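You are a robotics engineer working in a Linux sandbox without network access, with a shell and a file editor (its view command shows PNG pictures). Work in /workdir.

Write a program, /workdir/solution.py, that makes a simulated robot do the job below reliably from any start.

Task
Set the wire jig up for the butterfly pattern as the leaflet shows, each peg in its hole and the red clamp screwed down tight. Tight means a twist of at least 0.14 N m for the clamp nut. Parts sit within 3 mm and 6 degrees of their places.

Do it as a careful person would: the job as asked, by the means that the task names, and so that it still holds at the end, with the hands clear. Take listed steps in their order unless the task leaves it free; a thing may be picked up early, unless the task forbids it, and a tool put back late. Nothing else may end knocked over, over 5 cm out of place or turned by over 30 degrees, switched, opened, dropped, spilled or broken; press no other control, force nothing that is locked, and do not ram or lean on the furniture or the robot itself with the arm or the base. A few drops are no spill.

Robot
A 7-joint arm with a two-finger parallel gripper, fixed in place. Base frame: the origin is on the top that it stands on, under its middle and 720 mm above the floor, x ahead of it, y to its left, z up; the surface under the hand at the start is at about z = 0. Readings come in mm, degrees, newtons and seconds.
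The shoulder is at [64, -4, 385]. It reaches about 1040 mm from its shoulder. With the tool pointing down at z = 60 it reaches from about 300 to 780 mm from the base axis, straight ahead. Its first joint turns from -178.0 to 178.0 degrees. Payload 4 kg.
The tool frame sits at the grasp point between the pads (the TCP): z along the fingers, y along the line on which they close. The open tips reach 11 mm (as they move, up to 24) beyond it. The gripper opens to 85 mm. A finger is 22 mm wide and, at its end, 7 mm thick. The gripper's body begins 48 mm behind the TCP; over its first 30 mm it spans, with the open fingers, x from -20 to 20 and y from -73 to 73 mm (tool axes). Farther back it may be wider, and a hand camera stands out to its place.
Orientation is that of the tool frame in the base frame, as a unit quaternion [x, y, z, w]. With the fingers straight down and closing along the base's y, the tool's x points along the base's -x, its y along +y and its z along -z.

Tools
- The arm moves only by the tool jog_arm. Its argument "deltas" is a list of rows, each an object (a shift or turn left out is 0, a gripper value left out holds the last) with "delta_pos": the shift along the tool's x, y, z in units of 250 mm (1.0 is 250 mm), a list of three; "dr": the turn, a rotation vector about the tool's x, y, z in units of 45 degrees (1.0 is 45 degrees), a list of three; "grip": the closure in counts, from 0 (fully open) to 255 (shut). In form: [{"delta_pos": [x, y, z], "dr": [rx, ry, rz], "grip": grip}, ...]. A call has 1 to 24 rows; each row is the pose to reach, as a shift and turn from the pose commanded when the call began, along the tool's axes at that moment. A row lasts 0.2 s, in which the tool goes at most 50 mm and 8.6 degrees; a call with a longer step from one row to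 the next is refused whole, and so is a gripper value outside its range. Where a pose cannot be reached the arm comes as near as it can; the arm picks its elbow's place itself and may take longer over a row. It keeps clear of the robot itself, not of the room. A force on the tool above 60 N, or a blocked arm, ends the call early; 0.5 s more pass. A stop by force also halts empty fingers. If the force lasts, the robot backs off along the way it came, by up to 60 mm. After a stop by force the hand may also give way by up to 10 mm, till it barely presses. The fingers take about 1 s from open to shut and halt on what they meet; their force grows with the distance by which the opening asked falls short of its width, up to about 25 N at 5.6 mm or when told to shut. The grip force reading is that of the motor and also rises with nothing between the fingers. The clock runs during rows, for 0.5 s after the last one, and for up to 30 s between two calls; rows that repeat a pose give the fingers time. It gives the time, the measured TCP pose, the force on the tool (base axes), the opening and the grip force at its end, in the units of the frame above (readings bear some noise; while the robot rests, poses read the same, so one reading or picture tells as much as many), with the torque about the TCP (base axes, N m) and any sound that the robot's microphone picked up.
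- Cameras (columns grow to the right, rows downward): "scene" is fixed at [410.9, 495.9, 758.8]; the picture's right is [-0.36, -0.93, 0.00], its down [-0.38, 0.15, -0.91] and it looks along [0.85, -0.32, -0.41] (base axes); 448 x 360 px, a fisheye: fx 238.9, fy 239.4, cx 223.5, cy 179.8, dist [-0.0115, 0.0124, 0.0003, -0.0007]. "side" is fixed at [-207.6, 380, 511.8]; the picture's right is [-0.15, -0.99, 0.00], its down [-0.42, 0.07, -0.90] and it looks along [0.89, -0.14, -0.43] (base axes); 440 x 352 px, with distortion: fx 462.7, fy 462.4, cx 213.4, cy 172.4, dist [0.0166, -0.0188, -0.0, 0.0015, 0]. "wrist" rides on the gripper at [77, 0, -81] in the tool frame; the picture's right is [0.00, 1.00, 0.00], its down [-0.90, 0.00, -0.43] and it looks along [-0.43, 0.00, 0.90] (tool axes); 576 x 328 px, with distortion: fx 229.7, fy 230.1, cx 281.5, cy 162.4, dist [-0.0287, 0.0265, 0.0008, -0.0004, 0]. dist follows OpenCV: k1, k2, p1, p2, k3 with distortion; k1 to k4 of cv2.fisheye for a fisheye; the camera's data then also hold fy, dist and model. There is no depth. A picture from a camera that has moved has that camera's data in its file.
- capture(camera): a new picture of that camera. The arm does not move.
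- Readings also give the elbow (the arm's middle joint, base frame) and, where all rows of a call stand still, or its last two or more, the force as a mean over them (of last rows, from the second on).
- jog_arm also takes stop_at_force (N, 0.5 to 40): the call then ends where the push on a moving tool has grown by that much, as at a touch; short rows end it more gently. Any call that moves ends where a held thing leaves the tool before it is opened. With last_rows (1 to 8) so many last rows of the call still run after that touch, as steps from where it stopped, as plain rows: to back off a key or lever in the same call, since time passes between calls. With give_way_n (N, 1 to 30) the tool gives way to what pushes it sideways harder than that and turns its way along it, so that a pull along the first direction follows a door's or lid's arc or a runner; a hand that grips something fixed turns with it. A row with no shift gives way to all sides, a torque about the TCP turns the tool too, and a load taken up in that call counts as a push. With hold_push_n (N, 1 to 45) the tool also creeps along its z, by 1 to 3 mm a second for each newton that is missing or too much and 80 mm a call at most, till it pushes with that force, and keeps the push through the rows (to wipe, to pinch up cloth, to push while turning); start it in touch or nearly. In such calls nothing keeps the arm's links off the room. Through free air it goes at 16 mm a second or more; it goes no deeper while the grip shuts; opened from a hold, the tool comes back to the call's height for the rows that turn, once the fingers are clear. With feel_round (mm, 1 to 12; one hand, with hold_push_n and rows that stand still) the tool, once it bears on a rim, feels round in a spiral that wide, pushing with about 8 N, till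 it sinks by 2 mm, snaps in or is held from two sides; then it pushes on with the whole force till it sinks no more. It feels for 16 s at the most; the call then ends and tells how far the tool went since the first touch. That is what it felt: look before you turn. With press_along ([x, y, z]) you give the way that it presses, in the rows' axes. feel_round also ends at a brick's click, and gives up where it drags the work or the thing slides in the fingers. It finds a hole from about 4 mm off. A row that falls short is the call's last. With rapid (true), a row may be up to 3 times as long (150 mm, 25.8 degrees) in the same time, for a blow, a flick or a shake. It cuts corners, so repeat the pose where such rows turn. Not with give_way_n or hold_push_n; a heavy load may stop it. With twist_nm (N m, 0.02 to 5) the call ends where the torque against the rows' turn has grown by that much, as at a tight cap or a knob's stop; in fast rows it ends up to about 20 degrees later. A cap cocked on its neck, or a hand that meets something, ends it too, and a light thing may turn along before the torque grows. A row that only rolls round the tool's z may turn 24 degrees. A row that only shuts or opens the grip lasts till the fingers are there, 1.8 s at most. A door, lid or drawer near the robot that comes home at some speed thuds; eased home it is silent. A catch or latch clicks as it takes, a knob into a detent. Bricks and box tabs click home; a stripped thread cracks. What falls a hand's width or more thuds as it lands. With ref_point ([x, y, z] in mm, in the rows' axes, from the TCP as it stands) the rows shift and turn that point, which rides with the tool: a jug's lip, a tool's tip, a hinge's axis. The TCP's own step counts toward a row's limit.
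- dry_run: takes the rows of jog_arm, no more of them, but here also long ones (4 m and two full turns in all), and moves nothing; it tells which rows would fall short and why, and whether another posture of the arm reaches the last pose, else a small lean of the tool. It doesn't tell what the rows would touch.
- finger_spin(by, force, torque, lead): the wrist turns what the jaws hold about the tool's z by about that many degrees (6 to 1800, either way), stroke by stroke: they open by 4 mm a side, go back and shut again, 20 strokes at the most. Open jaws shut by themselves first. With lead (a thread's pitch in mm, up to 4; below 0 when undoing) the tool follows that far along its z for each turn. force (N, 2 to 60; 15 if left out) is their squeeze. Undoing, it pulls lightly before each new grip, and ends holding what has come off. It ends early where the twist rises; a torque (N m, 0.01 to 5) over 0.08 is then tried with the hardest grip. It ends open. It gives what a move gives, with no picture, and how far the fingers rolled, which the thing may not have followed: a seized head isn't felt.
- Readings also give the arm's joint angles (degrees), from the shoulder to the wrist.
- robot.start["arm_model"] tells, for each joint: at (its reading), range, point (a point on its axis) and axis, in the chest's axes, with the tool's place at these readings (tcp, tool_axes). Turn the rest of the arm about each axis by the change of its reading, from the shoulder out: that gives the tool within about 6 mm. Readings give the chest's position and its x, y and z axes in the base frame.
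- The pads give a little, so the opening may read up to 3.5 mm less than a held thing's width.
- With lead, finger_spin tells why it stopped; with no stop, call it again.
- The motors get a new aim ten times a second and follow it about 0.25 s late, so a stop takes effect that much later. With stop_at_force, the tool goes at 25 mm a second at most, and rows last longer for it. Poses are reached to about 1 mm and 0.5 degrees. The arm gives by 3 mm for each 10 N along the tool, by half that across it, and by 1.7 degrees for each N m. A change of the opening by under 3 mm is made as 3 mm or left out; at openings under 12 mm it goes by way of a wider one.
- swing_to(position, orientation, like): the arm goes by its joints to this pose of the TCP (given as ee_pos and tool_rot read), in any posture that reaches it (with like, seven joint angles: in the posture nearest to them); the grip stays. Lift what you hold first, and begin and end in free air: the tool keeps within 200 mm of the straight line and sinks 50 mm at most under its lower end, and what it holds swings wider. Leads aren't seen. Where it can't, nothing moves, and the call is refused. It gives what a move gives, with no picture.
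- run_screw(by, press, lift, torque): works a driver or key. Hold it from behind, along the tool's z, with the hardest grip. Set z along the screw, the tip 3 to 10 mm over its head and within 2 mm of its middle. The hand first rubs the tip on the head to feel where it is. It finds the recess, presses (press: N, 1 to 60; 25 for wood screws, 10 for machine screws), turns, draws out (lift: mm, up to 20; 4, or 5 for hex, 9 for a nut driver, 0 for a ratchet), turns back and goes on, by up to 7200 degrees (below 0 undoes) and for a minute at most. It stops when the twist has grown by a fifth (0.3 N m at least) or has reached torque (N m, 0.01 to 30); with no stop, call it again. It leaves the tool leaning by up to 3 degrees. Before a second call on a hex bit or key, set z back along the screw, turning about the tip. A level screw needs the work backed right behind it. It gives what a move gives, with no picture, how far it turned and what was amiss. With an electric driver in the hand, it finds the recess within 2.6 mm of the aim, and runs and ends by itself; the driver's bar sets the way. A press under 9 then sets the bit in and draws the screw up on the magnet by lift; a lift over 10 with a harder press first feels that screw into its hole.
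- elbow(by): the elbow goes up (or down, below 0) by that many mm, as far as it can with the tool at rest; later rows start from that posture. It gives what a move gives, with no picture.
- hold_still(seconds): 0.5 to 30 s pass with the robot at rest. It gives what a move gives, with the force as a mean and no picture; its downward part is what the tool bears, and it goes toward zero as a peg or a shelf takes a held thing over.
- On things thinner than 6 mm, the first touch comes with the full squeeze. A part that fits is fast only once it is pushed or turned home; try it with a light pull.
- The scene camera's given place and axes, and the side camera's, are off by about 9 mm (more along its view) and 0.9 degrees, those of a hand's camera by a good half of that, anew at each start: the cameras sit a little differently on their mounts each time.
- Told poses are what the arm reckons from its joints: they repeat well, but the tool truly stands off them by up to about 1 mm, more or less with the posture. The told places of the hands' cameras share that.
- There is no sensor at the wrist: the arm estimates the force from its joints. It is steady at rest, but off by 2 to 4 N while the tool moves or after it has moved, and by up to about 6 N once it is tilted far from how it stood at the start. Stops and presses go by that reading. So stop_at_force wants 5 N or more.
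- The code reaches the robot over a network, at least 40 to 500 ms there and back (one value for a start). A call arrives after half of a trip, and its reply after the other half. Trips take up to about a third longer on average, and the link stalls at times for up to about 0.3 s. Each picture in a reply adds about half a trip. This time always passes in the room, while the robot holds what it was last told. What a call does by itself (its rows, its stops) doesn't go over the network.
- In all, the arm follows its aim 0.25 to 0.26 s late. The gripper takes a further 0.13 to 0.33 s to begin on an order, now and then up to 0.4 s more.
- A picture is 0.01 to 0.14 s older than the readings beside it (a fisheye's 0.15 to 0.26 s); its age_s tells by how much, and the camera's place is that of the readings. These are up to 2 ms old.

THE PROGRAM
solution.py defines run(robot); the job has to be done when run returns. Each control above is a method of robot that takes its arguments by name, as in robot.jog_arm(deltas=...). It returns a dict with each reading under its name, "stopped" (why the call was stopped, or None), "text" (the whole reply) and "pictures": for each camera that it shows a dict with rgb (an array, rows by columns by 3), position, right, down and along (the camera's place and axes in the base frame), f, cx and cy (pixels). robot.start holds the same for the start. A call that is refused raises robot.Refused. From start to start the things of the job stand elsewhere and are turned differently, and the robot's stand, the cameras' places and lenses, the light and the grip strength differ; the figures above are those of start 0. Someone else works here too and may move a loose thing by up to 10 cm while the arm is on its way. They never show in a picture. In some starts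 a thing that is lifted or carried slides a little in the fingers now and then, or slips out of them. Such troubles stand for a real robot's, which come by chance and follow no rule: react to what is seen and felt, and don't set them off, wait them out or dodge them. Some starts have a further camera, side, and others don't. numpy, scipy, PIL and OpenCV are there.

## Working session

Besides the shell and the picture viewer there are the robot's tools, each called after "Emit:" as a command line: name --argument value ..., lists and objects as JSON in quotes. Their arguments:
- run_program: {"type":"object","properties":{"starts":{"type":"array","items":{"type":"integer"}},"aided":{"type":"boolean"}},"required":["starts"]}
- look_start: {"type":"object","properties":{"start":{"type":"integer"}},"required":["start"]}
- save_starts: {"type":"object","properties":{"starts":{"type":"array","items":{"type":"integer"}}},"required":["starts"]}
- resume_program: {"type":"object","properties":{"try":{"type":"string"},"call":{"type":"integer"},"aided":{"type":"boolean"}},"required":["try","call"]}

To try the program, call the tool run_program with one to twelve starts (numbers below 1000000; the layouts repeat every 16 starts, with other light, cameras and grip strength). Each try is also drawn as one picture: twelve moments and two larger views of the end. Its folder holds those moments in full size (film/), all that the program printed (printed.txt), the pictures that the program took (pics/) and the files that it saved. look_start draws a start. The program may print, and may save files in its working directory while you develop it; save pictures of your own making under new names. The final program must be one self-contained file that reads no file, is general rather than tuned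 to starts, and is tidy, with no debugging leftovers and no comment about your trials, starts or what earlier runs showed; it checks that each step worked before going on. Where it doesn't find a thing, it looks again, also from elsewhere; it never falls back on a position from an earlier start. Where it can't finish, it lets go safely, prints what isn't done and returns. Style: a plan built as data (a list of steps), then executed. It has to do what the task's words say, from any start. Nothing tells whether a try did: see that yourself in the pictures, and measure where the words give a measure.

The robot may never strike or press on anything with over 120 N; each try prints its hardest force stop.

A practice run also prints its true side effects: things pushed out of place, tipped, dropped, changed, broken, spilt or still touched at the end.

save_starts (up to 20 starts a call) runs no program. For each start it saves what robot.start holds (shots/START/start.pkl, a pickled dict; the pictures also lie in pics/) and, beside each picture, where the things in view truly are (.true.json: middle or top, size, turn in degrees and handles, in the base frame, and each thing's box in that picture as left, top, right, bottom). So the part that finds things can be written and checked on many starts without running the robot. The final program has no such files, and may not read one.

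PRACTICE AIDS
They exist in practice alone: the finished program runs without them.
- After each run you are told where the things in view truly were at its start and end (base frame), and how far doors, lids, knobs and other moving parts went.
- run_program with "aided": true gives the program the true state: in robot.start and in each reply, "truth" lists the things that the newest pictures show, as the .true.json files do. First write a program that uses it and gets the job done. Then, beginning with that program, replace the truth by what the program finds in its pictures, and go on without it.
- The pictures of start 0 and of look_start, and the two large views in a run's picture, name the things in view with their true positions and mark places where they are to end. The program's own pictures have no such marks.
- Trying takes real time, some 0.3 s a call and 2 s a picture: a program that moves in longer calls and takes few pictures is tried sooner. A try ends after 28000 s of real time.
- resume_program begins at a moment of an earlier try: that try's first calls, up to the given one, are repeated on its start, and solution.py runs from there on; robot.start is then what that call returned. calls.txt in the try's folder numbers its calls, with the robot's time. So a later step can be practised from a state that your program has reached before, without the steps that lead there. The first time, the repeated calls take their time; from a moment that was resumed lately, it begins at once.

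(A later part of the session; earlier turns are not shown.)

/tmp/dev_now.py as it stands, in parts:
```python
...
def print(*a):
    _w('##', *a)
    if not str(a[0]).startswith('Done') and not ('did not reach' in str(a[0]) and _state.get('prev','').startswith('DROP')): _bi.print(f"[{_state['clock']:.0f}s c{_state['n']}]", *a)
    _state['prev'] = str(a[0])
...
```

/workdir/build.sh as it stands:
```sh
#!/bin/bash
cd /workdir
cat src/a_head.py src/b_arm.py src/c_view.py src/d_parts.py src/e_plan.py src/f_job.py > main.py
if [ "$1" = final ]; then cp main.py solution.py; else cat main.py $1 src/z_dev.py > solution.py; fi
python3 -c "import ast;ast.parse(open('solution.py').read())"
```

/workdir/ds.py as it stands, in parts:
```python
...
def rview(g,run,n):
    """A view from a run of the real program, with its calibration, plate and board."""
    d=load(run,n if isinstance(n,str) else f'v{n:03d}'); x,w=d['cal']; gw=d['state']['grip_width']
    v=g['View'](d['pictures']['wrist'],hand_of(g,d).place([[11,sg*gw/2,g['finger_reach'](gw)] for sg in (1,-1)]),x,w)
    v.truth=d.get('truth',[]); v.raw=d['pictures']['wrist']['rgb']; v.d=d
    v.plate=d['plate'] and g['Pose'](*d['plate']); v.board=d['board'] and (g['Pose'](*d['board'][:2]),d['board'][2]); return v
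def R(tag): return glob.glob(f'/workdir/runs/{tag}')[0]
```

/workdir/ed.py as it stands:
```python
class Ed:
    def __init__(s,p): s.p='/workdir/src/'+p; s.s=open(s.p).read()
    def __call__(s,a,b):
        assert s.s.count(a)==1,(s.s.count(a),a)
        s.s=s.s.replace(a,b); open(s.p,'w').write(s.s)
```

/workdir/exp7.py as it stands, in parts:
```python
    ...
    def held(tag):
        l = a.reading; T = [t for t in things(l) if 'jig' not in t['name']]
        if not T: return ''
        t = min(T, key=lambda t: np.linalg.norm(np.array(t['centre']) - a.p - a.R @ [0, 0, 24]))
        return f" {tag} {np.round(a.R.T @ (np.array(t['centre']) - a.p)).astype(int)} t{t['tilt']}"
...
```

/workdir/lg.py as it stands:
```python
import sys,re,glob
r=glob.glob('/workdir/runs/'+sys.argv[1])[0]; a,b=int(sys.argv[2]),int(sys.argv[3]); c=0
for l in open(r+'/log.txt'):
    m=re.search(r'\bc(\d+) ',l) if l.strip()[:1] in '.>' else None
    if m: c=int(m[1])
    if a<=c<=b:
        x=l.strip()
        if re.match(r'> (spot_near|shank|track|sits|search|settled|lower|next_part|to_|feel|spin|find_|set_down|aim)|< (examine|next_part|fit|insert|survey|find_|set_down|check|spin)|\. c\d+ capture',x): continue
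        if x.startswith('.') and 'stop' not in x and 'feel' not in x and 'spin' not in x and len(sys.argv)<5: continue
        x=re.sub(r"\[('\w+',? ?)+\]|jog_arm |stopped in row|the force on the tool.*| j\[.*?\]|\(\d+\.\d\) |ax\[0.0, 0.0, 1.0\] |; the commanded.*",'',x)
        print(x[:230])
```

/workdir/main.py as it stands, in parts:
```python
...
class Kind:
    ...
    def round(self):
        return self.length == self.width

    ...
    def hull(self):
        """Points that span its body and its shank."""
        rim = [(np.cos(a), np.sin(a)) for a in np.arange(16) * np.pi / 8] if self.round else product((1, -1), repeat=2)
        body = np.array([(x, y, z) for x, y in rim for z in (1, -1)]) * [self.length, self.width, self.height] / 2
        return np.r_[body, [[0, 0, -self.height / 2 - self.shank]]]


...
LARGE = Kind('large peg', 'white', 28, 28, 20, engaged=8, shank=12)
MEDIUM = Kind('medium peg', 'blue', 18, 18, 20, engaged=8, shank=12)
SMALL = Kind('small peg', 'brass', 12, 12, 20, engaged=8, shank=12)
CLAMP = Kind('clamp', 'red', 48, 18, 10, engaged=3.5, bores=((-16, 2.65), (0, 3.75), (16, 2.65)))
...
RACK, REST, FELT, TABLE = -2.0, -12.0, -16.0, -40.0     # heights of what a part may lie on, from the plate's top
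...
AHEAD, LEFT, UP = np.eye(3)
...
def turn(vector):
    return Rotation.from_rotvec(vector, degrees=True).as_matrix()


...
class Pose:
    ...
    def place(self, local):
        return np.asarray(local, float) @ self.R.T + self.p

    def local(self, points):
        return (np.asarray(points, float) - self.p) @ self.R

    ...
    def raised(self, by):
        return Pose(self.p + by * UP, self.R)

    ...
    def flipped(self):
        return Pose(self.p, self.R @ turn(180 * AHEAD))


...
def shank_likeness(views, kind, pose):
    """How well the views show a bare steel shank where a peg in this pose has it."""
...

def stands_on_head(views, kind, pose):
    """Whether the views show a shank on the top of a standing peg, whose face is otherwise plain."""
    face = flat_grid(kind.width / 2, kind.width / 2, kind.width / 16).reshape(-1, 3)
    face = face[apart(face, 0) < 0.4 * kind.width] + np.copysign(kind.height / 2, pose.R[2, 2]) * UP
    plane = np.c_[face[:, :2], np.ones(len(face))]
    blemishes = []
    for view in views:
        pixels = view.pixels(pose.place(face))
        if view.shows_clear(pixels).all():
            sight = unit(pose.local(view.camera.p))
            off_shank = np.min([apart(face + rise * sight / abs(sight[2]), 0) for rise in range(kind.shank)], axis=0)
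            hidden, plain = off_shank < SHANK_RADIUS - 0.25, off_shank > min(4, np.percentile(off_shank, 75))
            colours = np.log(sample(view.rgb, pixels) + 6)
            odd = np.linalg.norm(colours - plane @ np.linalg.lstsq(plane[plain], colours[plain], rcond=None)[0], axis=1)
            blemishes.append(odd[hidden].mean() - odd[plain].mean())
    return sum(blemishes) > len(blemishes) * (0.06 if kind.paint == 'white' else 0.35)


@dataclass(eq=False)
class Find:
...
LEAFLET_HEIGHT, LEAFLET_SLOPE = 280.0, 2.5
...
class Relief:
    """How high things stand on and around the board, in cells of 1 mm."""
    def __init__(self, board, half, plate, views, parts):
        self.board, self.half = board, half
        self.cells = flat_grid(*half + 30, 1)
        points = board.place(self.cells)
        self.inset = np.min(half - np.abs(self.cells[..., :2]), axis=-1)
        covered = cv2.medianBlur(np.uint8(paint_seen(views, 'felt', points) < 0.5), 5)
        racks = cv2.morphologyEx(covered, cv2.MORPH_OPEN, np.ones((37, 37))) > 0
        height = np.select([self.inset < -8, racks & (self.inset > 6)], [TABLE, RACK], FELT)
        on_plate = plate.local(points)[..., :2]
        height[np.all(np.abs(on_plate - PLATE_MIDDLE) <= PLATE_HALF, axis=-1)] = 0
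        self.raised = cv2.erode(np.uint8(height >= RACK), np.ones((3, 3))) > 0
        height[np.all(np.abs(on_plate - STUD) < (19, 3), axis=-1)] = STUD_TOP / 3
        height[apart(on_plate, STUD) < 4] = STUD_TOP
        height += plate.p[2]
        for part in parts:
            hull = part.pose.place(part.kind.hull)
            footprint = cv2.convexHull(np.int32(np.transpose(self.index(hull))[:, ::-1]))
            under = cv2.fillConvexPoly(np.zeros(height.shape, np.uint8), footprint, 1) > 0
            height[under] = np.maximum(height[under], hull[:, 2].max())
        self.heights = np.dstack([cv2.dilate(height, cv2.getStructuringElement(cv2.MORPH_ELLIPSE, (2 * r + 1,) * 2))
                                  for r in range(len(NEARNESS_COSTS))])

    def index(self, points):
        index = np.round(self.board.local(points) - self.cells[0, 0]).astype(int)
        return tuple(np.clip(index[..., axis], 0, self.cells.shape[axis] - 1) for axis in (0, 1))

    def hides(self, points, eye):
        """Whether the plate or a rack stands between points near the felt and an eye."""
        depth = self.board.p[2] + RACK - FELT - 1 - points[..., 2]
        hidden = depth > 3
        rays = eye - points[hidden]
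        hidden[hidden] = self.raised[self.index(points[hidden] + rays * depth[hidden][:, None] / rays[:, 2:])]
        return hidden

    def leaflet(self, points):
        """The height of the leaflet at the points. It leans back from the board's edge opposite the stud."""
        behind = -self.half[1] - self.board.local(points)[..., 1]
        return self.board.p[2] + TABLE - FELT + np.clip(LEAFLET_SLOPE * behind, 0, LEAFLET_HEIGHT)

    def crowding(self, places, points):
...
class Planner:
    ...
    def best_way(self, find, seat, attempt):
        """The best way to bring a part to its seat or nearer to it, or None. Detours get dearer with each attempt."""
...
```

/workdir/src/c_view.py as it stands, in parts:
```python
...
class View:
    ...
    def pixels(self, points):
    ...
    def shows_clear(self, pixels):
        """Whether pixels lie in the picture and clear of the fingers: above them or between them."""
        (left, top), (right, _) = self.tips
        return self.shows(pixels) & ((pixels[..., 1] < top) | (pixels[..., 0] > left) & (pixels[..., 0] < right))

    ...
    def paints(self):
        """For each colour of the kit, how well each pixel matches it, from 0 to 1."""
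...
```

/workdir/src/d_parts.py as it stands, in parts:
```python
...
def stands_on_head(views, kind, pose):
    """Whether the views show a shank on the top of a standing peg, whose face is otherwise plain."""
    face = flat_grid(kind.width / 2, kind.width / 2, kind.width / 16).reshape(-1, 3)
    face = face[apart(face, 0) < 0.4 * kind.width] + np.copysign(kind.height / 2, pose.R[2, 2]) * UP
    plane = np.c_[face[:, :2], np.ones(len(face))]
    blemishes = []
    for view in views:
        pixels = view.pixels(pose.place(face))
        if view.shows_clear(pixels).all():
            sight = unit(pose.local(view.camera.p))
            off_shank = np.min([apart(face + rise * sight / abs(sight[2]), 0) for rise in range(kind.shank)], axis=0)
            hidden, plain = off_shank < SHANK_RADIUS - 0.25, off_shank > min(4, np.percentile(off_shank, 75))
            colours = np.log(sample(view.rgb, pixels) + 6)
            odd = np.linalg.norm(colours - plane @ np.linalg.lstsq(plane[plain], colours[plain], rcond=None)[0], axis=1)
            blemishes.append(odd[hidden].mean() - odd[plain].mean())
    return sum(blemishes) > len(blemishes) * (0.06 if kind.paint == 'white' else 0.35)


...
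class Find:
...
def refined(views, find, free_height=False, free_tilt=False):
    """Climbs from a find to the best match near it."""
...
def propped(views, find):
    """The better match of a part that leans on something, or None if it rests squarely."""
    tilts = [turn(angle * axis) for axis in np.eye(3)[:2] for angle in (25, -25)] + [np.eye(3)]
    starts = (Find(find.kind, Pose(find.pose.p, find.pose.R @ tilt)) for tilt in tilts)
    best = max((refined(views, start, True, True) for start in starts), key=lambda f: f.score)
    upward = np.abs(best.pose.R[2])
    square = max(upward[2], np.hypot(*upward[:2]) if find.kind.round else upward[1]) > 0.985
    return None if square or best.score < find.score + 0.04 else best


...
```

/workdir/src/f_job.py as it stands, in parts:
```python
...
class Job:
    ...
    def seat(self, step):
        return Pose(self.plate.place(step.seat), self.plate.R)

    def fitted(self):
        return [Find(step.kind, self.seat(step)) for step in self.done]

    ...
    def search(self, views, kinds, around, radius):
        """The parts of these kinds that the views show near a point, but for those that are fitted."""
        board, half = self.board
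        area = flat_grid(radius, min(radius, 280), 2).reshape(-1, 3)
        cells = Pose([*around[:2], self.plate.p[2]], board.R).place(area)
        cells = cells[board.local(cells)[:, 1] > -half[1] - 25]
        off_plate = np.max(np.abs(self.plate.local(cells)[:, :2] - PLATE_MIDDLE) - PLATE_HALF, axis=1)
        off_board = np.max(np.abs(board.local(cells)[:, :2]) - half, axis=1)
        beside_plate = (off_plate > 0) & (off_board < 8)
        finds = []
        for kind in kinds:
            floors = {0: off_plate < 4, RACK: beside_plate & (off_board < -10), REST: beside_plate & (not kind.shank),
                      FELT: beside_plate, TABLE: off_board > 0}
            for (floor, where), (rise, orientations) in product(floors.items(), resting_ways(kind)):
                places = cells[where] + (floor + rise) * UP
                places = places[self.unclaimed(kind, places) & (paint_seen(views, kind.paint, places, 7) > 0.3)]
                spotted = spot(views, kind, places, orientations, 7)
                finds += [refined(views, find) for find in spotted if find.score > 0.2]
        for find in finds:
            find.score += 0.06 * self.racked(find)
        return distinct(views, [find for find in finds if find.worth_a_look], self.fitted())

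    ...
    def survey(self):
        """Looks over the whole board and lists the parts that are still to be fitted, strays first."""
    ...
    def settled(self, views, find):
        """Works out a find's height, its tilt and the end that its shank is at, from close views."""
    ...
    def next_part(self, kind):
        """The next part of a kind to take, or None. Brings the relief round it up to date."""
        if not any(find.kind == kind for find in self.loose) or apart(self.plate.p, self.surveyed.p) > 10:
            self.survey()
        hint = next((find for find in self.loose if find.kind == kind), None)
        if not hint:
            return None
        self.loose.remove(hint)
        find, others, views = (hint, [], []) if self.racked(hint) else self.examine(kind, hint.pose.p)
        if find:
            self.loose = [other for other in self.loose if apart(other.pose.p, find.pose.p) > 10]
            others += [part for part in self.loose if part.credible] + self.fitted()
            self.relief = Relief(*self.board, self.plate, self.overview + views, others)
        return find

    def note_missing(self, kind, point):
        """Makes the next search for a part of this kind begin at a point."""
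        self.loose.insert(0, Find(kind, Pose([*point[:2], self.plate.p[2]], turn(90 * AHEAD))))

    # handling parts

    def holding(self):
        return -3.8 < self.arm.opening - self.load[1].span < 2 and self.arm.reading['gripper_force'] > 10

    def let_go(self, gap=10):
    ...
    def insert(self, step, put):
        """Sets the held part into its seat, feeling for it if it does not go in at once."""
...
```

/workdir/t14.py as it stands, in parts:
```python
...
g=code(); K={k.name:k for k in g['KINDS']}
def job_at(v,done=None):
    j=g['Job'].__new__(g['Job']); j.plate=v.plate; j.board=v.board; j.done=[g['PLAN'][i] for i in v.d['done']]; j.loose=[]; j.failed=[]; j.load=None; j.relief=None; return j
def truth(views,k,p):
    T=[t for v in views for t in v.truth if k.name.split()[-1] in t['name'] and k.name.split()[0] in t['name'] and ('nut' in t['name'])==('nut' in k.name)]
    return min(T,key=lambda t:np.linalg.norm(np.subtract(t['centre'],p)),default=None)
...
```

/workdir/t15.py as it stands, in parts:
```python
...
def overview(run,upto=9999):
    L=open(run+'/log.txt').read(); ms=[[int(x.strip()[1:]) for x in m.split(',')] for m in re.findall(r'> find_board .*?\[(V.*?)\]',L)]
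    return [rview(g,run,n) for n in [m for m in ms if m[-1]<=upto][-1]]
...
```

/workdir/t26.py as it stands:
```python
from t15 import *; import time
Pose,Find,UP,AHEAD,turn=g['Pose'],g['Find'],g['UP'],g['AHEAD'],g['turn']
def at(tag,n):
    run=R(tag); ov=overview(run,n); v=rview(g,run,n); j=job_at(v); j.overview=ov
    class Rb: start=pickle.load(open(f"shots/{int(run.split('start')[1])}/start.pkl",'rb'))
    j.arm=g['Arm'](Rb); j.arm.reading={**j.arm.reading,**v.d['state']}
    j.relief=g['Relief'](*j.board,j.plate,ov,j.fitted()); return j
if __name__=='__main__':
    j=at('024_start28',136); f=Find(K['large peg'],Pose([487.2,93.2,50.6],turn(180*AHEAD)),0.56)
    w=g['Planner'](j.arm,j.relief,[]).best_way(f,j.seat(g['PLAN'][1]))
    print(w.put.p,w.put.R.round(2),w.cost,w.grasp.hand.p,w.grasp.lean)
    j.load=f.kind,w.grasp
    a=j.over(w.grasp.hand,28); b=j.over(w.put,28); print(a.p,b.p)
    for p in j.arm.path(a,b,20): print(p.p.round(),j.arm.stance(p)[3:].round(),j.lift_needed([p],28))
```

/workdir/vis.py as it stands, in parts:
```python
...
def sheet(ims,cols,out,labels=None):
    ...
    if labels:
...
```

```bash
cd /workdir && cat vis.py | head -20; python3 lg.py 025_start25 120 200 | cut -c1-220 | head -50
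```

```text
import pickle,cv2,numpy as np,sys,glob
def load(run,n):
    r=glob.glob(f'runs/*{run}')[0] if not run.startswith('runs') else run
    return pickle.load(open(f'{r}/{n}.pkl','rb'))
def sheet(ims,cols,out,labels=None):
    h=max(i.shape[0] for i in ims); w=max(i.shape[1] for i in ims)
    ims=[np.ascontiguousarray(np.pad(i,((0,h-i.shape[0]),(0,w-i.shape[1]),(0,0)))) for i in ims]
    if labels:
        for i,l in zip(ims,labels): cv2.putText(i,str(l),(3,15),0,0.5,(255,0,255),1)
    while len(ims)%cols: ims.append(ims[0]*0)
    cv2.imwrite(out,np.vstack([np.hstack(ims[i:i+cols]) for i in range(0,len(ims),cols)])[:,:,::-1])
if __name__=='__main__':
    run,cols,k=sys.argv[1],int(sys.argv[2]),float(sys.argv[3]); crop=eval(sys.argv[4]); names=sys.argv[5:]
    ims=[]
    for n in names:
        im=list(load(run,n)['pictures'].values())[0]['rgb']
        if crop: im=im[crop[1]:crop[3],crop[0]:crop[2]]
        ims.append(cv2.resize(im,None,fx=k,fy=k,interpolation=cv2.INTER_CUBIC))
    sheet(ims,cols,'view/v.png',names)
< track_plate P[533.4, 158.3, 39.7]h-0.0
< search [<large peg [583.8, 50.4, 38.3] ax[1.0, -0.0, 0.0] s0.67>]
< shank_likeness 0.07
< shank_likeness -0.13
< settled <large peg [583.8, 50.4, 38.3] ax[1.0, -0.0, 0.0] s0.67>
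> best_way t262 c126  <large peg [583.8, 50.4, 38.3] ax[1.0, -0.0, 0.0] s0.67> P[593.4, 128.3, 50.3]h-0.0 3
< best_way W(G(P[596.0, 50.4, 52.4]h-0.0 lean-30 span28 open42 held[-3.5, 0.0, 18.3] c24) put P[593.4, 142.4, 62.4]h-90.0 c68 True)
> take t262 c126  <large peg [583.8, 50.4, 38.3] ax[1.0, -0.0, 0.0] s0.67> G(P[596.0, 50.4, 52.4]h-0.0 lean-30 span28 open42 held[-3.5, 0.0, 18.3] c24)
. c128 t271.9 14  [595.9, 50.9, 52.4] F[-2.3, 3.4, 0.7] w42.8 g0.0
< lower 0.02
< take True
> insert t277 c131  fit the large peg at (60, -30) P[593.4, 142.4, 62.4]h-90.0
. c133 t280.3 7 [] [521.7, 57.6, 110.2] F[0.4, 0.8, 0.9] w0.0 g24.0  4: the held thing left the tool
< aim None
## The large peg did not reach its place.
> examine t283 c135  large peg [510.5, 49.44, 40.28]
< track_plate P[533.5, 158.4, 39.5]h0.0
< search [<large peg [517.5, -12.1, 10.3] s0.42>, <large peg [576.3, 133.3, 54.3] ax[1.0, 0.02, 0.0] s0.30>, <large peg [424.4, 187.3, 52.3] ax[0.02, -1.0, 0.0] s0.27>]
< track_plate P[533.6, 158.5, 40.1]h0.5
< search [<large peg [517.3, -11.9, 10.3] s0.59>]
> stands_on_head t331 c164 [V152, V158, V164] large peg P[517.3, -12.0, 10.3]h0.0
< stands_on_head True
< settled <large peg [517.3, -12.0, 10.3] ax[0.0, -0.0, -1.0] s0.59>
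> best_way t331 c164  <large peg [517.3, -12.0, 10.3] ax[0.0, -0.0, -1.0] s0.59> P[593.9, 129.0, 50.3]h0.5 4
> by_way_of_felt t331 c164  <large peg [517.3, -12.0, 10.3] ax[0.0, -0.0, -1.0] s0.59> P[593.9, 129.0, 50.3]h0.5 500
< by_way_of_felt None
> into_the_open t331 c164  <large peg [517.3, -12.0, 10.3] ax[0.0, -0.0, -1.0] s0.59> 500
< into_the_open None
< best_way None
## No way to grip the large peg where it lies.
> best_way t331 c164  <large peg [304.7, 139.3, 48.3] s0.56> P[593.9, 129.0, 50.3]h0.5 5
< best_way W(G(P[307.6, 141.0, 65.8]h30.0 lean-12 span28 open42 held[0.3, -0.0, 17.9] c8) put P[597.1, 129.9, 67.8]h15.5 c12 True)
> take t331 c164  <large peg [304.7, 139.3, 48.3] s0.56> G(P[307.6, 141.0, 65.8]h30.0 lean-12 span28 open42 held[0.3, -0.0, 17.9] c8)
< spot_near <large peg [304.8, 139.6, 48.3] s0.61>
. c168 t349.9 14  [308.1, 141.3, 66.2] F[-0.8, 1.9, -0.2] w42.3 g0.0
< lower 0.36
< take True
> insert t354 c171  fit the large peg at (60, -30) P[597.1, 129.9, 67.8]h15.5
< track_plate P[533.6, 158.4, 40.1]h-0.0
< aim P[596.9, 129.2, 67.7]h15.0
. c174 t362.9 15  [597.3, 129.8, 68.4] F[-2.7, 2.3, 1.5] w27.5 g32.0  15: 
< lower 0.70
> check t366 c176  fit the large peg at (60, -30)
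< track_plate P[533.4, 158.2, 40.1]h-0.0
< track_plate P[533.4, 158.2, 40.0]h-0.0
< spot_near <large peg [593.8, 128.4, 50.0] s0.41>
< spot_near <large peg [597.5, 128.0, 62.3] s0.24>
> stands_on_head t374 c182 [V179, V182] large peg P[593.8, 128.4, 50.0]h-0.0
< stands_on_head True
< sits False
```

```bash
cd /workdir && sed -i 's/> -half\[1\] - 25\]/> -half[1] - 36]/' src/f_job.py && ./build.sh && cat > t29.py <<'E'
# all searches of a run: the best candidates with truth distance
from t14 import *
run=R(sys.argv[1]); a,b=int(sys.argv[2]),int(sys.argv[3]); L=open(run+'/log.txt').read().split('\n')
for l in L:
    m=re.search(r'> search .*?\[(V.*?)\] \[(.*?)\] (\[.*?\]) (\S+)',l)
    if not m: continue
    ns=[int(x.strip()[1:]) for x in m[1].split(',')]
    if m[4]!='150': over=[rview(g,run,n) for n in ns]
    if not a<=ns[0]<=b: continue
    views=[rview(g,run,n) for n in ns]; j=job_at(views[-1]); pt=np.array(eval(m[3])); kinds=[K[sys.argv[4]]]
    if m[4]!='150': j.board=g['find_board'](views,j.plate)
    rel=g['Relief'](*j.board,j.plate,over,[])
    for v in views: v.relief=rel
    fs=j.search(views,kinds,pt,float(m[4])); s=[]
    for f in fs:
        t=truth(views,f.kind,f.pose.p); d=g['apart'](t['centre'],f.pose.p) if t else 99
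        s.append(f"{'GHOST' if d>8 else ''}{np.round(f.pose.p).astype(int).tolist()}z{f.pose.R[2,2]:.1f} {f.score:.2f}")
    print(ns[0],'S' if m[4]!='150' else 'E',pt[:2].round(),*s,flush=True)
E
(python3 t29.py 025_start25 135 330 'large peg' > /tmp/a.txt &); python3 t29.py 025_start31 138 260 'large peg'; sleep 15; echo; cat /tmp/a.txt
```

```text
147 E [477. 138.]
161 S [534. 154.]
178 S [534. 154.] [408, -15, 14]z0.0 0.26
193 S [534. 154.] GHOST[409, -19, 14]z0.0 0.26
210 S [534. 154.]
228 S [534. 154.] [408, -15, 14]z0.0 0.26
244 S [534. 156.] GHOST[408, -19, 14]z0.0 0.26

139 E [510.  49.] [518, -12, 10]z1.0 0.42 GHOST[578, 133, 54]z0.0 0.29 GHOST[424, 187, 52]z0.0 0.27
152 E [518. -12.] [517, -12, 10]z1.0 0.59
196 E [374. 263.]
208 E [303. 258.]
221 S [534. 152.] GHOST[340, 263, 38]z0.0 0.32 GHOST[298, 264, 38]z0.0 0.28
237 E [340. 263.] GHOST[438, 247, 54]z0.0 0.26
250 E [298. 264.]
262 S [534. 152.] GHOST[705, 221, 52]z0.0 0.26 GHOST[776, 235, 38]z0.0 0.25
278 E [705. 221.]
289 E [776. 235.] GHOST[627, 246, 54]z0.0 0.30 GHOST[731, 266, 38]z0.0 0.29
303 E [731. 266.]
315 S [534. 152.] GHOST[327, 257, 52]z0.0 0.31 GHOST[432, 247, 54]z0.0 0.28 GHOST[734, 256, 52]z0.0 0.25 GHOST[374, 257, 52]z0.0 0.24
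```

```bash
cd /workdir && cat > t30.py <<'E'
from t14 import *; from vis import sheet; import cv2
ims=[]
for tag,n0,p in (('025_start25',221,[517,-12,10]),('025_start31',178,[408,-14,14])):
    run=R(tag); L=open(run+'/log.txt').read()
    ns=[[int(x.strip()[1:]) for x in m.split(',')] for m in re.findall(r'> find_board .*?\[(V.*?)\]',L)]
    ns=next(m for m in ns if m[0]==n0); row=[];row2=[]
    for n in ns:
        v=rview(g,run,n); c=v.pixels(np.array(p,float))
        f=lambda im:cv2.resize(cv2.getRectSubPix(im,(64,64),(float(c[0]),float(c[1]))),None,fx=3,fy=3,interpolation=cv2.INTER_CUBIC)
        row.append(f(v.raw)); row2.append(f(np.repeat((v.paints['white']*255).astype('u1')[...,None],3,2)))
        print(n,c.round(),v.shows_clear(c))
    ims+=row+row2
sheet(ims,6,'view/v.png')
E
python3 t30.py
```

```text
221 [437. 203.] False
223 [321. 231.] True
225 [224. 280.] True
228 [ 14. 100.] True
230 [183. 187.] True
232 [254. 250.] True
178 [415.  22.] True
180 [441. 159.] True
182 [488. 254.] False
185 [224. 321.] True
187 [293. 241.] True
189 [391. 196.] True
```

View /workdir/view/v.png

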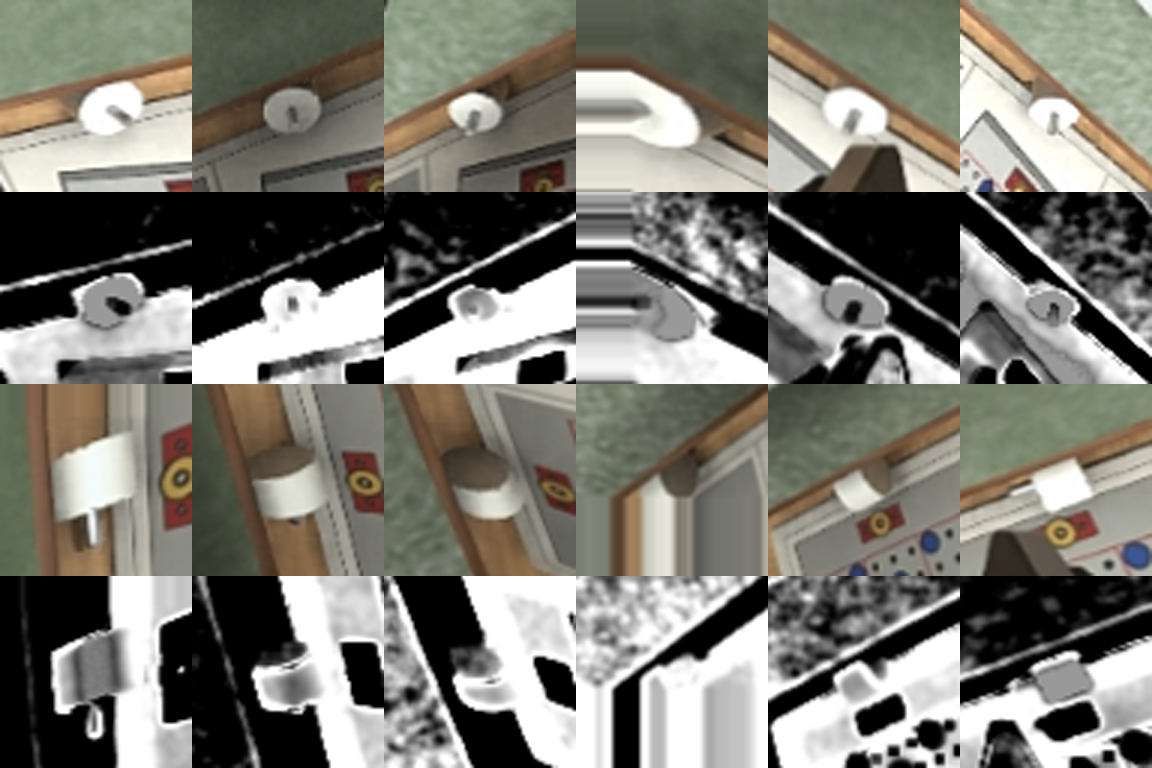

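```bash
cd /workdir && cat > e3.py <<'E'
from ed import Ed
e=Ed('d_parts.py')
e('''    tilts = [turn(angle * axis) for axis in np.eye(3)[:2] for angle in (25, -25)] + [np.eye(3)]
    starts = (Find(find.kind, Pose(find.pose.p, find.pose.R @ tilt)) for tilt in tilts)
    best = max((refined(views, start, True, True) for start in starts), key=lambda f: f.score)
''','''    starts = [find.pose.R @ turn(angle * axis) for axis in np.eye(3)[:2] for angle in (25, -25)] + [find.pose.R]
    if find.kind.round:
        starts += [turn(angle * UP) @ turn(45 * AHEAD) for angle in range(0, 360, 45)]
    best = max((refined(views, Find(find.kind, Pose(find.pose.p, R)), True, True) for R in starts),
               key=lambda f: f.score)
''')
e=Ed('e_plan.py')
e('''        self.board, self.half = board, half
''','''        self.board, self.half = board, half
        self.leaflet_foot = -half[1]
''')
e('''        self.raised = cv2.erode(np.uint8(height >= RACK), np.ones((3, 3))) > 0
''','''        self.terraces = {level: cv2.erode(np.uint8(height >= level), np.ones((3, 3))) > 0 for level in (RACK, FELT)}
''')
e('''        """Whether the plate or a rack stands between points near the felt and an eye."""
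        depth = self.board.p[2] + RACK - FELT - 1 - points[..., 2]
        hidden = depth > 3
        rays = eye - points[hidden]
        hidden[hidden] = self.raised[self.index(points[hidden] + rays * depth[hidden][:, None] / rays[:, 2:])]
        return hidden
''','''        """Whether the plate, a rack or the board stands between low points and an eye."""
        hidden = np.zeros(points.shape[:-1], bool)
        for level, terrace in self.terraces.items():
            depth = self.board.p[2] + level - FELT - 1 - points[..., 2]
            low = depth > 3
            rays = eye - points[low]
            hidden[low] |= terrace[self.index(points[low] + rays * depth[low][:, None] / rays[:, 2:])]
        return hidden
''')
e('''        behind = -self.half[1] - self.board.local(points)[..., 1]
        return self.board.p[2] + TABLE - FELT + np.clip(LEAFLET_SLOPE * behind, 0, LEAFLET_HEIGHT)
''','''        behind = self.leaflet_foot - self.board.local(points)[..., 1]
        return self.board.p[2] + TABLE - FELT + np.clip(LEAFLET_SLOPE * behind, 0, LEAFLET_HEIGHT)

    def make_room_for(self, find):
        """Sets the leaflet as far back as a part that lies at its foot shows it to be."""
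        body = find.pose.place(find.kind.hull[:-1])
        self.leaflet_foot -= max(0, np.max(self.leaflet(body) - body[:, 2]) - 1) / LEAFLET_SLOPE
''')
e('self.board, self.half = board, half\n        self.leaflet_foot = -half[1]\n','self.board, self.leaflet_foot = board, -half[1]\n')
e=Ed('f_job.py')
e('''            self.survey()
        hint = next((find for find in self.loose if find.kind == kind), None)
        if not hint:
            return None
''','''            self.survey()
            self.loose += [self.guess(kind, self.board[0].place([x, -self.board[1][1], 0])) for x in (0, -190, 190)]
        hint = next(find for find in self.loose if find.kind == kind)
''')
e('''            self.relief = Relief(*self.board, self.plate, self.overview + views, others)
        return find

    def note_missing(self, kind, point):
        """Makes the next search for a part of this kind begin at a point."""
        self.loose.insert(0, Find(kind, Pose([*point[:2], self.plate.p[2]], turn(90 * AHEAD))))
''','''            self.relief = Relief(*self.board, self.plate, self.overview + views, others)
            self.relief.make_room_for(find)
        return find

    def guess(self, kind, point):
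        """A part that may lie near a point, and has to be looked for there."""
        return Find(kind, Pose([*point[:2], self.plate.p[2]], turn(90 * AHEAD)))

    def note_missing(self, kind, point):
        """Makes the next search for a part of this kind begin at a point."""
        self.loose.insert(0, self.guess(kind, point))
''')
e('''"""The next part of a kind to take, or None. Brings the relief round it up to date."""''','''"""The next part of a kind to take, or None. Brings the relief round it up to date.

        A part in the gap behind the board hardly shows in a survey, so close looks there follow on one.
        """''')
E
python3 e3.py && ./build.sh && grep -n "\.half\|\.raised\[" main.py; cat > t31.py <<'E'
# replays settled() on every examine in the runs, against the truth
from t14 import *
Pose=g['Pose']
for tag in sys.argv[1:]:
  for run in sorted(glob.glob('runs/'+tag)):
    L=open(run+'/log.txt').read().split('\n'); over=None; rel=None; seen=set()
    for l in L:
        m=re.search(r'> find_board .*?\[(V.*?)\]',l)
        if m: ovn=[int(x.strip()[1:]) for x in m[1].split(',')]; rel=None
        m=re.search(r'> settled .*?\[(V.*?)\] <(.*?) (\[.*?\]) ax(\[.*?\]) s',l)
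        if not m or not K[m[2]].shank: continue
        views=[rview(g,run,int(x.strip()[1:])) for x in m[1].split(',')]; j=job_at(views[-1]); k=K[m[2]]; p=np.array(eval(m[3])); ax=np.array(eval(m[4]))
        t=truth(views,k,p)
        if not t or (t['tilt'] in (0,90,180) and k.paint!='white') or (t['tilt'],tuple(t['centre'])) in seen: continue
        seen.add((t['tilt'],tuple(t['centre'])))
        rel=rel or g['Relief'](*j.board,j.plate,[rview(g,run,n) for n in ovn],[])
        for v in views: v.relief=rel
        Rr=np.eye(3) if ax[2]>0.9 else g['turn']((g['heading'](ax)+90)*g['UP'])@g['turn'](90*g['AHEAD'])
        t0=time.time(); f=j.settled(views,g['Find'](k,Pose(p,Rr),0.5)); t0=time.time()-t0
        tilt=np.degrees(np.arccos(np.clip(f.pose.R[2,2],-1,1))); err=f.pose.p-f.pose.R[:,2]*6-t['centre']
        sl=[g['shank_likeness'](views,k,q) for q in (f.pose,f.pose.flipped())]
        print(run[5:],m[1][:4],k.name[:3],'true',t['tilt'],f'got {tilt:.0f} s{f.score:.2f} err',err.round().astype(int),'shank',np.round(sl,2),f'{t0:.1f}s','BAD' if abs(tilt-t['tilt'])>12 or np.abs(err).max()>4 else '',flush=True)
E
(python3 t31.py '025_*' > /tmp/a.txt &); python3 t31.py '024_*' '022_*' '020_*'; sleep 30; cat /tmp/a.txt
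```

```text
024_start21 V80, lar true 90 got 90 s0.71 err [0 1 0] shank [ 0.08 -0.09] 1.1s 
024_start21 V103 lar true 90 got 90 s0.72 err [-1  2  0] shank [0.17 0.03] 1.1s 
024_start21 V176 med true 112 got 108 s0.73 err [0 2 0] shank [ 0.24 -0.04] 1.2s 
024_start21 V244 med true 91 got 90 s0.69 err [-1  1  0] shank [ 0.3  -0.08] 1.1s 
024_start25 V63, lar true 180 got 180 s0.64 err [ 0 -1  0] shank [0.11 0.  ] 1.4s 
024_start25 V95, lar true 90 got 90 s0.74 err [-1 -1  0] shank [ 0.08 -0.09] 1.4s 
024_start25 V124 lar true 90 got 90 s0.63 err [0 0 0] shank [ 0.1  -0.04] 1.2s 
024_start27 V76, lar true 90 got 90 s0.70 err [0 2 0] shank [ 0.08 -0.14] 1.1s 
024_start28 V60, lar true 90 got 90 s0.59 err [1 0 1] shank [ 0.09 -0.09] 1.2s 
024_start28 V81, lar true 90 got 90 s0.74 err [1 0 1] shank [ 0.14 -0.17] 1.1s 
024_start28 V127 lar true 180 got 180 s0.56 err [1 0 1] shank [0.1 0. ] 1.1s 
024_start28 V150 lar true 180 got 180 s0.56 err [1 0 1] shank [0.16 0.  ] 1.3s 
024_start28 V173 lar true 180 got 180 s0.58 err [1 0 1] shank [0.13 0.  ] 1.1s 
024_start28 V196 lar true 90 got 90 s0.80 err [ 1 -1  1] shank [ 0.15 -0.13] 1.3s 
024_start28 V225 lar true 90 got 90 s0.74 err [1 0 1] shank [ 0.09 -0.07] 1.0s 
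024_start29 V61, lar true 90 got 90 s0.67 err [-1  1  1] shank [ 0.07 -0.16] 1.2s 
024_start29 V83, lar true 90 got 90 s0.75 err [0 0 1] shank [ 0.11 -0.17] 1.1s 
024_start29 V144 lar true 180 got 180 s0.43 err [0 0 1] shank [0.13 0.  ] 1.2s 
024_start29 V167 lar true 90 got 90 s0.80 err [0 0 1] shank [ 0.11 -0.1 ] 1.2s 
024_start29 V194 lar true 90 got 90 s0.72 err [0 0 1] shank [ 0.11 -0.08] 1.2s 
024_start29 V748 sma true 126 got 121 s0.62 err [ 0  1 -1] shank [ 0.26 -0.16] 1.5s 
022_start17 V45, lar true 180 got 180 s0.47 err [0 1 0] shank [0.04 0.  ] 1.1s 
022_start17 V62, lar true 90 got 90 s0.70 err [0 1 0] shank [ 0.08 -0.15] 1.0s 
022_start17 V79, lar true 90 got 90 s0.63 err [0 0 0] shank [ 0.11 -0.03] 1.1s 
022_start17 V111 lar true 180 got 180 s0.74 err [0 1 0] shank [0.11 0.  ] 1.2s 
022_start17 V124 lar true 180 got 180 s0.74 err [0 1 0] shank [0.1 0. ] 1.2s 
022_start17 V141 lar true 90 got 90 s0.73 err [0 0 0] shank [ 0.1  -0.14] 1.1s 
022_start17 V157 lar true 90 got 90 s0.69 err [0 0 0] shank [ 0.11 -0.09] 1.1s 
022_start18 V59, lar true 47 got 46 s0.49 err [0 0 0] shank [ 0.03 -0.04] 1.0s 
022_start18 V70, lar true 47 got 135 s0.48 err [2 8 9] shank [-0.01 -0.01] 1.2s BAD
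022_start18 V88, lar true 90 got 90 s0.75 err [-1  0  0] shank [ 0.09 -0.17] 1.0s 
022_start18 V104 lar true 90 got 90 s0.68 err [-1  1  0] shank [ 0.11 -0.01] 1.1s 
022_start19 V44, lar true 90 got 90 s0.69 err [0 2 1] shank [ 0.05 -0.15] 1.2s 
022_start19 V60, lar true 90 got 90 s0.69 err [0 1 1] shank [ 0.09 -0.03] 1.1s 
022_start19 V91, lar true 90 got 90 s0.58 err [1 1 1] shank [ 0.13 -0.14] 1.0s 
022_start19 V110 lar true 90 got 90 s0.74 err [0 1 1] shank [ 0.12 -0.14] 1.1s 
020_start16 V79, lar true 90 got 90 s0.72 err [ 0 -1  0] shank [ 0.07 -0.17] 1.0s 
020_start16 V107 lar true 90 got 90 s0.68 err [-1 -1  0] shank [ 0.08 -0.09] 1.0s 
020_start16 V123 lar true 90 got 90 s0.70 err [-1  0  0] shank [ 0.07 -0.08] 1.0s 
020_start16 V166 lar true 90 got 90 s0.69 err [ 0 -1  0] shank [ 0.07 -0.06] 1.0s 
020_start17 V44, lar true 180 got 180 s0.45 err [0 0 0] shank [0.04 0.  ] 1.2s 
020_start17 V76, lar true 154 got 158 s0.70 err [0 1 1] shank [0.06 0.  ] 1.1s 
020_start17 V87, lar true 155 got 157 s0.74 err [0 0 1] shank [0.07 0.  ] 1.2s 
020_start17 V101 lar true 98 got 90 s0.56 err [ 1  1 -2] shank [ 0.06 -0.08] 1.2s 
020_start17 V116 lar true 90 got 90 s0.67 err [0 0 0] shank [ 0.09 -0.1 ] 1.0s 
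020_start17 V154 lar true 90 got 90 s0.66 err [0 0 0] shank [ 0.09 -0.08] 1.1s 
020_start17 V170 lar true 90 got 90 s0.69 err [0 0 0] shank [ 0.1  -0.12] 1.1s 
020_start18 V59, lar true 180 got 180 s0.38 err [-1  0  0] shank [0.2 0. ] 1.1s 
020_start18 V75, lar true 90 got 90 s0.75 err [0 0 0] shank [ 0.09 -0.13] 1.0s 
020_start19 V45, lar true 180 got 180 s0.78 err [0 1 1] shank [0.07 0.  ] 1.2s 
020_start19 V77, lar true 90 got 90 s0.59 err [0 1 1] shank [ 0.09 -0.16] 1.0s 
020_start19 V93, lar true 47 got 49 s0.75 err [0 1 1] shank [ 0.01 -0.07] 1.1s 
020_start19 V142 med true 102 got 103 s0.69 err [0 1 1] shank [ 0.24 -0.1 ] 1.2s 
025_start15 V80, lar true 180 got 180 s0.71 err [0 0 0] shank [0.04 0.  ] 1.1s 
025_start15 V106 lar true 90 got 90 s0.73 err [-1  0  0] shank [ 0.07 -0.11] 1.1s 
025_start15 V134 lar true 90 got 90 s0.65 err [0 1 0] shank [ 0.11 -0.07] 1.2s 
025_start21 V80, lar true 47 got 48 s0.76 err [0 1 1] shank [ 0.   -0.05] 1.1s 
025_start21 V98, lar true 47 got 49 s0.77 err [-1  2  1] shank [ 0.01 -0.04] 1.0s 
025_start21 V182 lar true 47 got 48 s0.77 err [-1  1  0] shank [ 0.02 -0.04] 1.1s 
025_start21 V248 lar true 47 got 49 s0.71 err [0 2 1] shank [-0.02 -0.07] 1.2s 
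025_start21 V264 lar true 47 got 48 s0.69 err [0 1 1] shank [ 0.02 -0.05] 1.3s 
025_start25 V62, lar true 46 got 139 s0.56 err [ 8 -1  9] shank [0. 0.] 1.2s BAD
025_start25 V93, lar true 90 got 90 s0.68 err [-1 -1  0] shank [ 0.04 -0.14] 1.1s 
025_start25 V118 lar true 90 got 90 s0.67 err [ 0 -1  0] shank [ 0.07 -0.13] 1.1s 
025_start25 V152 lar true 180 got 180 s0.66 err [0 0 0] shank [0.05 0.  ] 1.9s 
025_start25 V289 lar true 0 got 90 s0.28 err [137 132  -6] shank [ 0.18 -0.02] 1.2s BAD
025_start28 V70, lar true 90 got 90 s0.70 err [ 0 -1  1] shank [ 0.1  -0.13] 1.1s 
025_start28 V93, lar true 90 got 90 s0.74 err [1 0 1] shank [ 0.11 -0.18] 1.1s 
025_start28 V172 lar true 90 got 90 s0.65 err [1 0 1] shank [ 0.12 -0.05] 1.1s 
025_start28 V194 lar true 90 got 90 s0.71 err [1 0 1] shank [ 0.12 -0.04] 1.1s 
025_start31 V75, lar true 90 got 90 s0.70 err [0 1 0] shank [ 0.15 -0.12] 1.1s 
025_start31 V97, lar true 90 got 90 s0.72 err [0 0 0] shank [ 0.07 -0.18] 1.1s 
```

```bash
cd /workdir && python3 - <<'E'
from ed import Ed
e=Ed('f_job.py')
e('''            find.pose = max(find.pose, find.pose.flipped(), key=lambda pose: shank_likeness(views, kind, pose))
''','''            find.pose = max(find.pose, find.pose.flipped(),
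                            key=lambda pose: shank_likeness(views, kind, pose) + 0.015 * pose.R[2, 2])
''')
E
./build.sh; cat > t32.py <<'E'
# margins of stands_on_head in all logged calls
from t14 import *
import inspect
src=open('main.py').read(); a=src.index('def stands_on_head'); b=src.index('@dataclass(eq=False)')
code_=src[a:b]; code_=code_[:code_.index('    return sum(blemishes)')]+'    return blemishes\n'
h=dict(g); exec(code_,h); Pose=g['Pose']; import collections,pickle
rows=[]
for run in sorted(glob.glob('runs/01[5-9]_*')+glob.glob('runs/02*')):
    L=open(run+'/log.txt').read().split('\n')
    for l in L:
        m=re.search(r'> stands_on_head .*?\[(V.*?)\] (.*?) P(\[.*?\])',l)
        if not m: continue
        ns=[int(x.strip()[1:]) for x in m[1].split(',')]
        views=[rview(g,run,n) for n in ns]; k=K[m[2]]; p=np.array(eval(m[3])); t=truth(views,k,p)
        tilt=t['tilt'] if t and g['apart'](t['centre'],p)<6 else (0 if not t else -1)
        bl=h['stands_on_head'](views,k,Pose(p,np.eye(3)))
        rows.append((run,ns,k.name,p,tilt,bl))
pickle.dump(rows,open('stand2.pkl','wb'))
for name in ('large peg','medium peg','small peg'):
    for tl in (0,180):
        v=sorted((np.mean(r[5]) if r[5] else 0,r[0][5:],r[1][0],np.round(r[5],2).tolist()) for r in rows if r[2]==name and r[4]==tl)
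        print(name,tl,len(v))
        for x in (v[-6:] if tl==0 else v[:6]): print('   ',f'{x[0]:.3f}',*x[1:])
E
python3 t32.py
```

```text
large peg 0 67
    0.012 025_start28 121 [-0.02, 0.04]
    0.016 024_start29 223 [0.01, 0.02]
    0.017 021_start33 47 [-0.01, 0.04]
    0.019 025_start31 125 [0.01, 0.03]
    0.054 024_start25 153 [-0.0, 0.11]
    0.061 025_start25 179 [0.06, 0.07]
large peg 180 10
    0.105 022_start17 45 [0.25, 0.02, 0.05]
    0.125 025_start25 152 [0.2, 0.06, 0.12]
    0.341 025_start15 80 [0.17, 0.57, 0.28]
    0.399 024_start28 127 [0.43, 0.49, 0.28]
    0.429 022_start17 124 [0.46, 0.36, 0.46]
    0.442 024_start29 144 [0.54, 0.2, 0.58]
medium peg 0 126
    0.043 025_start15 182 [0.0, 0.08]
    0.046 025_start15 199 [0.01, 0.09]
    0.055 022_start16 341 [0.02, 0.09]
    0.069 024_start25 245 [0.07, 0.07]
    0.082 024_start25 205 [0.03, 0.13]
    0.097 024_start25 188 [0.01, 0.18]
medium peg 180 3
    0.654 022_start19 159 [0.62, 0.77, 0.56]
    0.942 022_start18 227 [0.74, 0.76, 1.33]
    1.071 022_start18 157 [1.02, 0.98, 1.21]
small peg 0 193
    0.144 023_start20 502 [0.1, 0.19, 0.14]
    0.146 024_start29 919 [0.22, 0.1, 0.13]
    0.153 024_start29 919 [0.08, 0.08, 0.29]
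    0.157 021_start33 283 [0.12, 0.14, 0.22]
    0.177 022_start17 547 [0.17, 0.18, 0.18]
    0.185 023_start35 457 [0.18, 0.13, 0.25]
small peg 180 1
    0.650 022_start19 305 [0.75, 0.75, 0.45]
```

```bash
cd /workdir && sed -i "s/(0.06 if kind.paint == 'white' else 0.35)/(0.08 if kind.paint == 'white' else 0.35)/" src/d_parts.py && ./build.sh && cat > t33.py <<'E'
from t26 import *
def show(j,f,step):
    j.relief=g['Relief'](*j.board,j.plate,j.overview,j.fitted()); j.relief.make_room_for(f)
    t=time.time(); w=g['Planner'](j.arm,j.relief,[]).best_way(f,j.seat(step),2)
    s=f"{f.kind.name} {f.pose.p.round()} ax{f.pose.R[:,2].round(1)} foot {j.relief.leaflet_foot:.0f} {time.time()-t:.0f}s "
    if w: gr=w.grasp; s+=f"{'D' if w.direct else 'felt' if gr.square else 'ANY'} c{w.cost:.0f} g{gr.cost:.0f} h{g['heading'](gr.hand.R[:,0]):.0f} l{gr.lean} sp{gr.span:.0f}+{gr.opening-gr.span:.0f} held{gr.held.p.round()} pl{np.degrees(np.arcsin(w.put.R[2,0])):.0f}"
    print(s,flush=True)
j=at('025_start25',164); P=g['PLAN']
for x in (400,517,650):
    show(j,Find(K['large peg'],Pose([x,-12,10.3],turn(180*AHEAD)),.6),P[1])
    for hd in (90,270,0,180): show(j,Find(K['large peg'],Pose([x,-13 if hd%180 else -9,14.3],turn(hd*UP)@turn(90*AHEAD)),.6),P[1])
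    show(j,Find(K['medium peg'],Pose([x,-14,9.3],turn(90*UP)@turn(90*AHEAD)),.6),P[3])
E
python3 t33.py; python3 t29.py 025_start31 138 200 'large peg'
```

```text
large peg [400. -12.  10.] ax[ 0. -0. -1.] foot -178 2s felt c220 g88 h90 l-40 sp28+14 held[11.  0. 17.] pl50
large peg [400. -13.  14.] ax[ 1. -0.  0.] foot -174 3s felt c185 g75 h90 l-20 sp32+14 held[ 2.  6. 15.] pl-20
large peg [400. -13.  14.] ax[-1.  0.  0.] foot -174 3s felt c185 g75 h90 l-20 sp32+14 held[ 2. -6. 15.] pl-20
large peg [400.  -9.  14.] ax[ 0. -1.  0.] foot -171 3s felt c177 g69 h90 l-20 sp28+14 held[ 6.  0. 21.] pl-20
large peg [400.  -9.  14.] ax[0. 1. 0.] foot -171 3s felt c188 g69 h90 l-20 sp28+14 held[ 6.  0. 21.] pl-20
medium peg [400. -14.   9.] ax[ 1. -0.  0.] foot -172 2s felt c273 g157 h90 l-10 sp32+14 held[-1.  6. 20.] pl-10
large peg [517. -12.  10.] ax[ 0. -0. -1.] foot -178 6s felt c347 g82 h90 l-35 sp28+14 held[ 9.  0. 23.] pl55
large peg [517. -13.  14.] ax[ 1. -0.  0.] foot -174 3s felt c175 g69 h90 l-10 sp32+14 held[ 0.  6. 16.] pl-10
large peg [517. -13.  14.] ax[-1.  0.  0.] foot -174 3s felt c173 g69 h90 l-10 sp32+14 held[ 0. -6. 16.] pl-10
large peg [517.  -9.  14.] ax[ 0. -1.  0.] foot -171 3s felt c157 g53 h90 l-10 sp28+14 held[ 5.  0. 21.] pl-10
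large peg [517.  -9.  14.] ax[0. 1. 0.] foot -171 4s felt c169 g53 h90 l-10 sp28+14 held[ 5.  0. 21.] pl-10
medium peg [517. -14.   9.] ax[ 1. -0.  0.] foot -172 2s felt c234 g117 h90 l-10 sp32+14 held[-1.  6. 20.] pl-10
large peg [650. -12.  10.] ax[ 0. -0. -1.] foot -178 3s felt c227 g95 h90 l-40 sp28+14 held[ 9.  0. 15.] pl50
large peg [650. -13.  14.] ax[ 1. -0.  0.] foot -175 3s felt c175 g69 h90 l-10 sp32+14 held[ 0.  6. 16.] pl-10
large peg [650. -13.  14.] ax[-1.  0.  0.] foot -175 3s felt c173 g69 h90 l-10 sp32+14 held[ 0. -6. 16.] pl-10
large peg [650.  -9.  14.] ax[ 0. -1.  0.] foot -171 4s felt c157 g53 h90 l-10 sp28+14 held[ 5.  0. 21.] pl-10
large peg [650.  -9.  14.] ax[0. 1. 0.] foot -171 4s felt c169 g53 h90 l-10 sp28+14 held[ 5.  0. 21.] pl-10
medium peg [650. -14.   9.] ax[ 1. -0.  0.] foot -172 3s felt c234 g117 h90 l-10 sp32+14 held[-1.  6. 20.] pl-10
147 E [477. 138.]
161 S [534. 154.]
178 S [534. 154.] [409, -15, 14]z0.0 0.33
193 S [534. 154.] GHOST[409, -19, 14]z0.0 0.31
```

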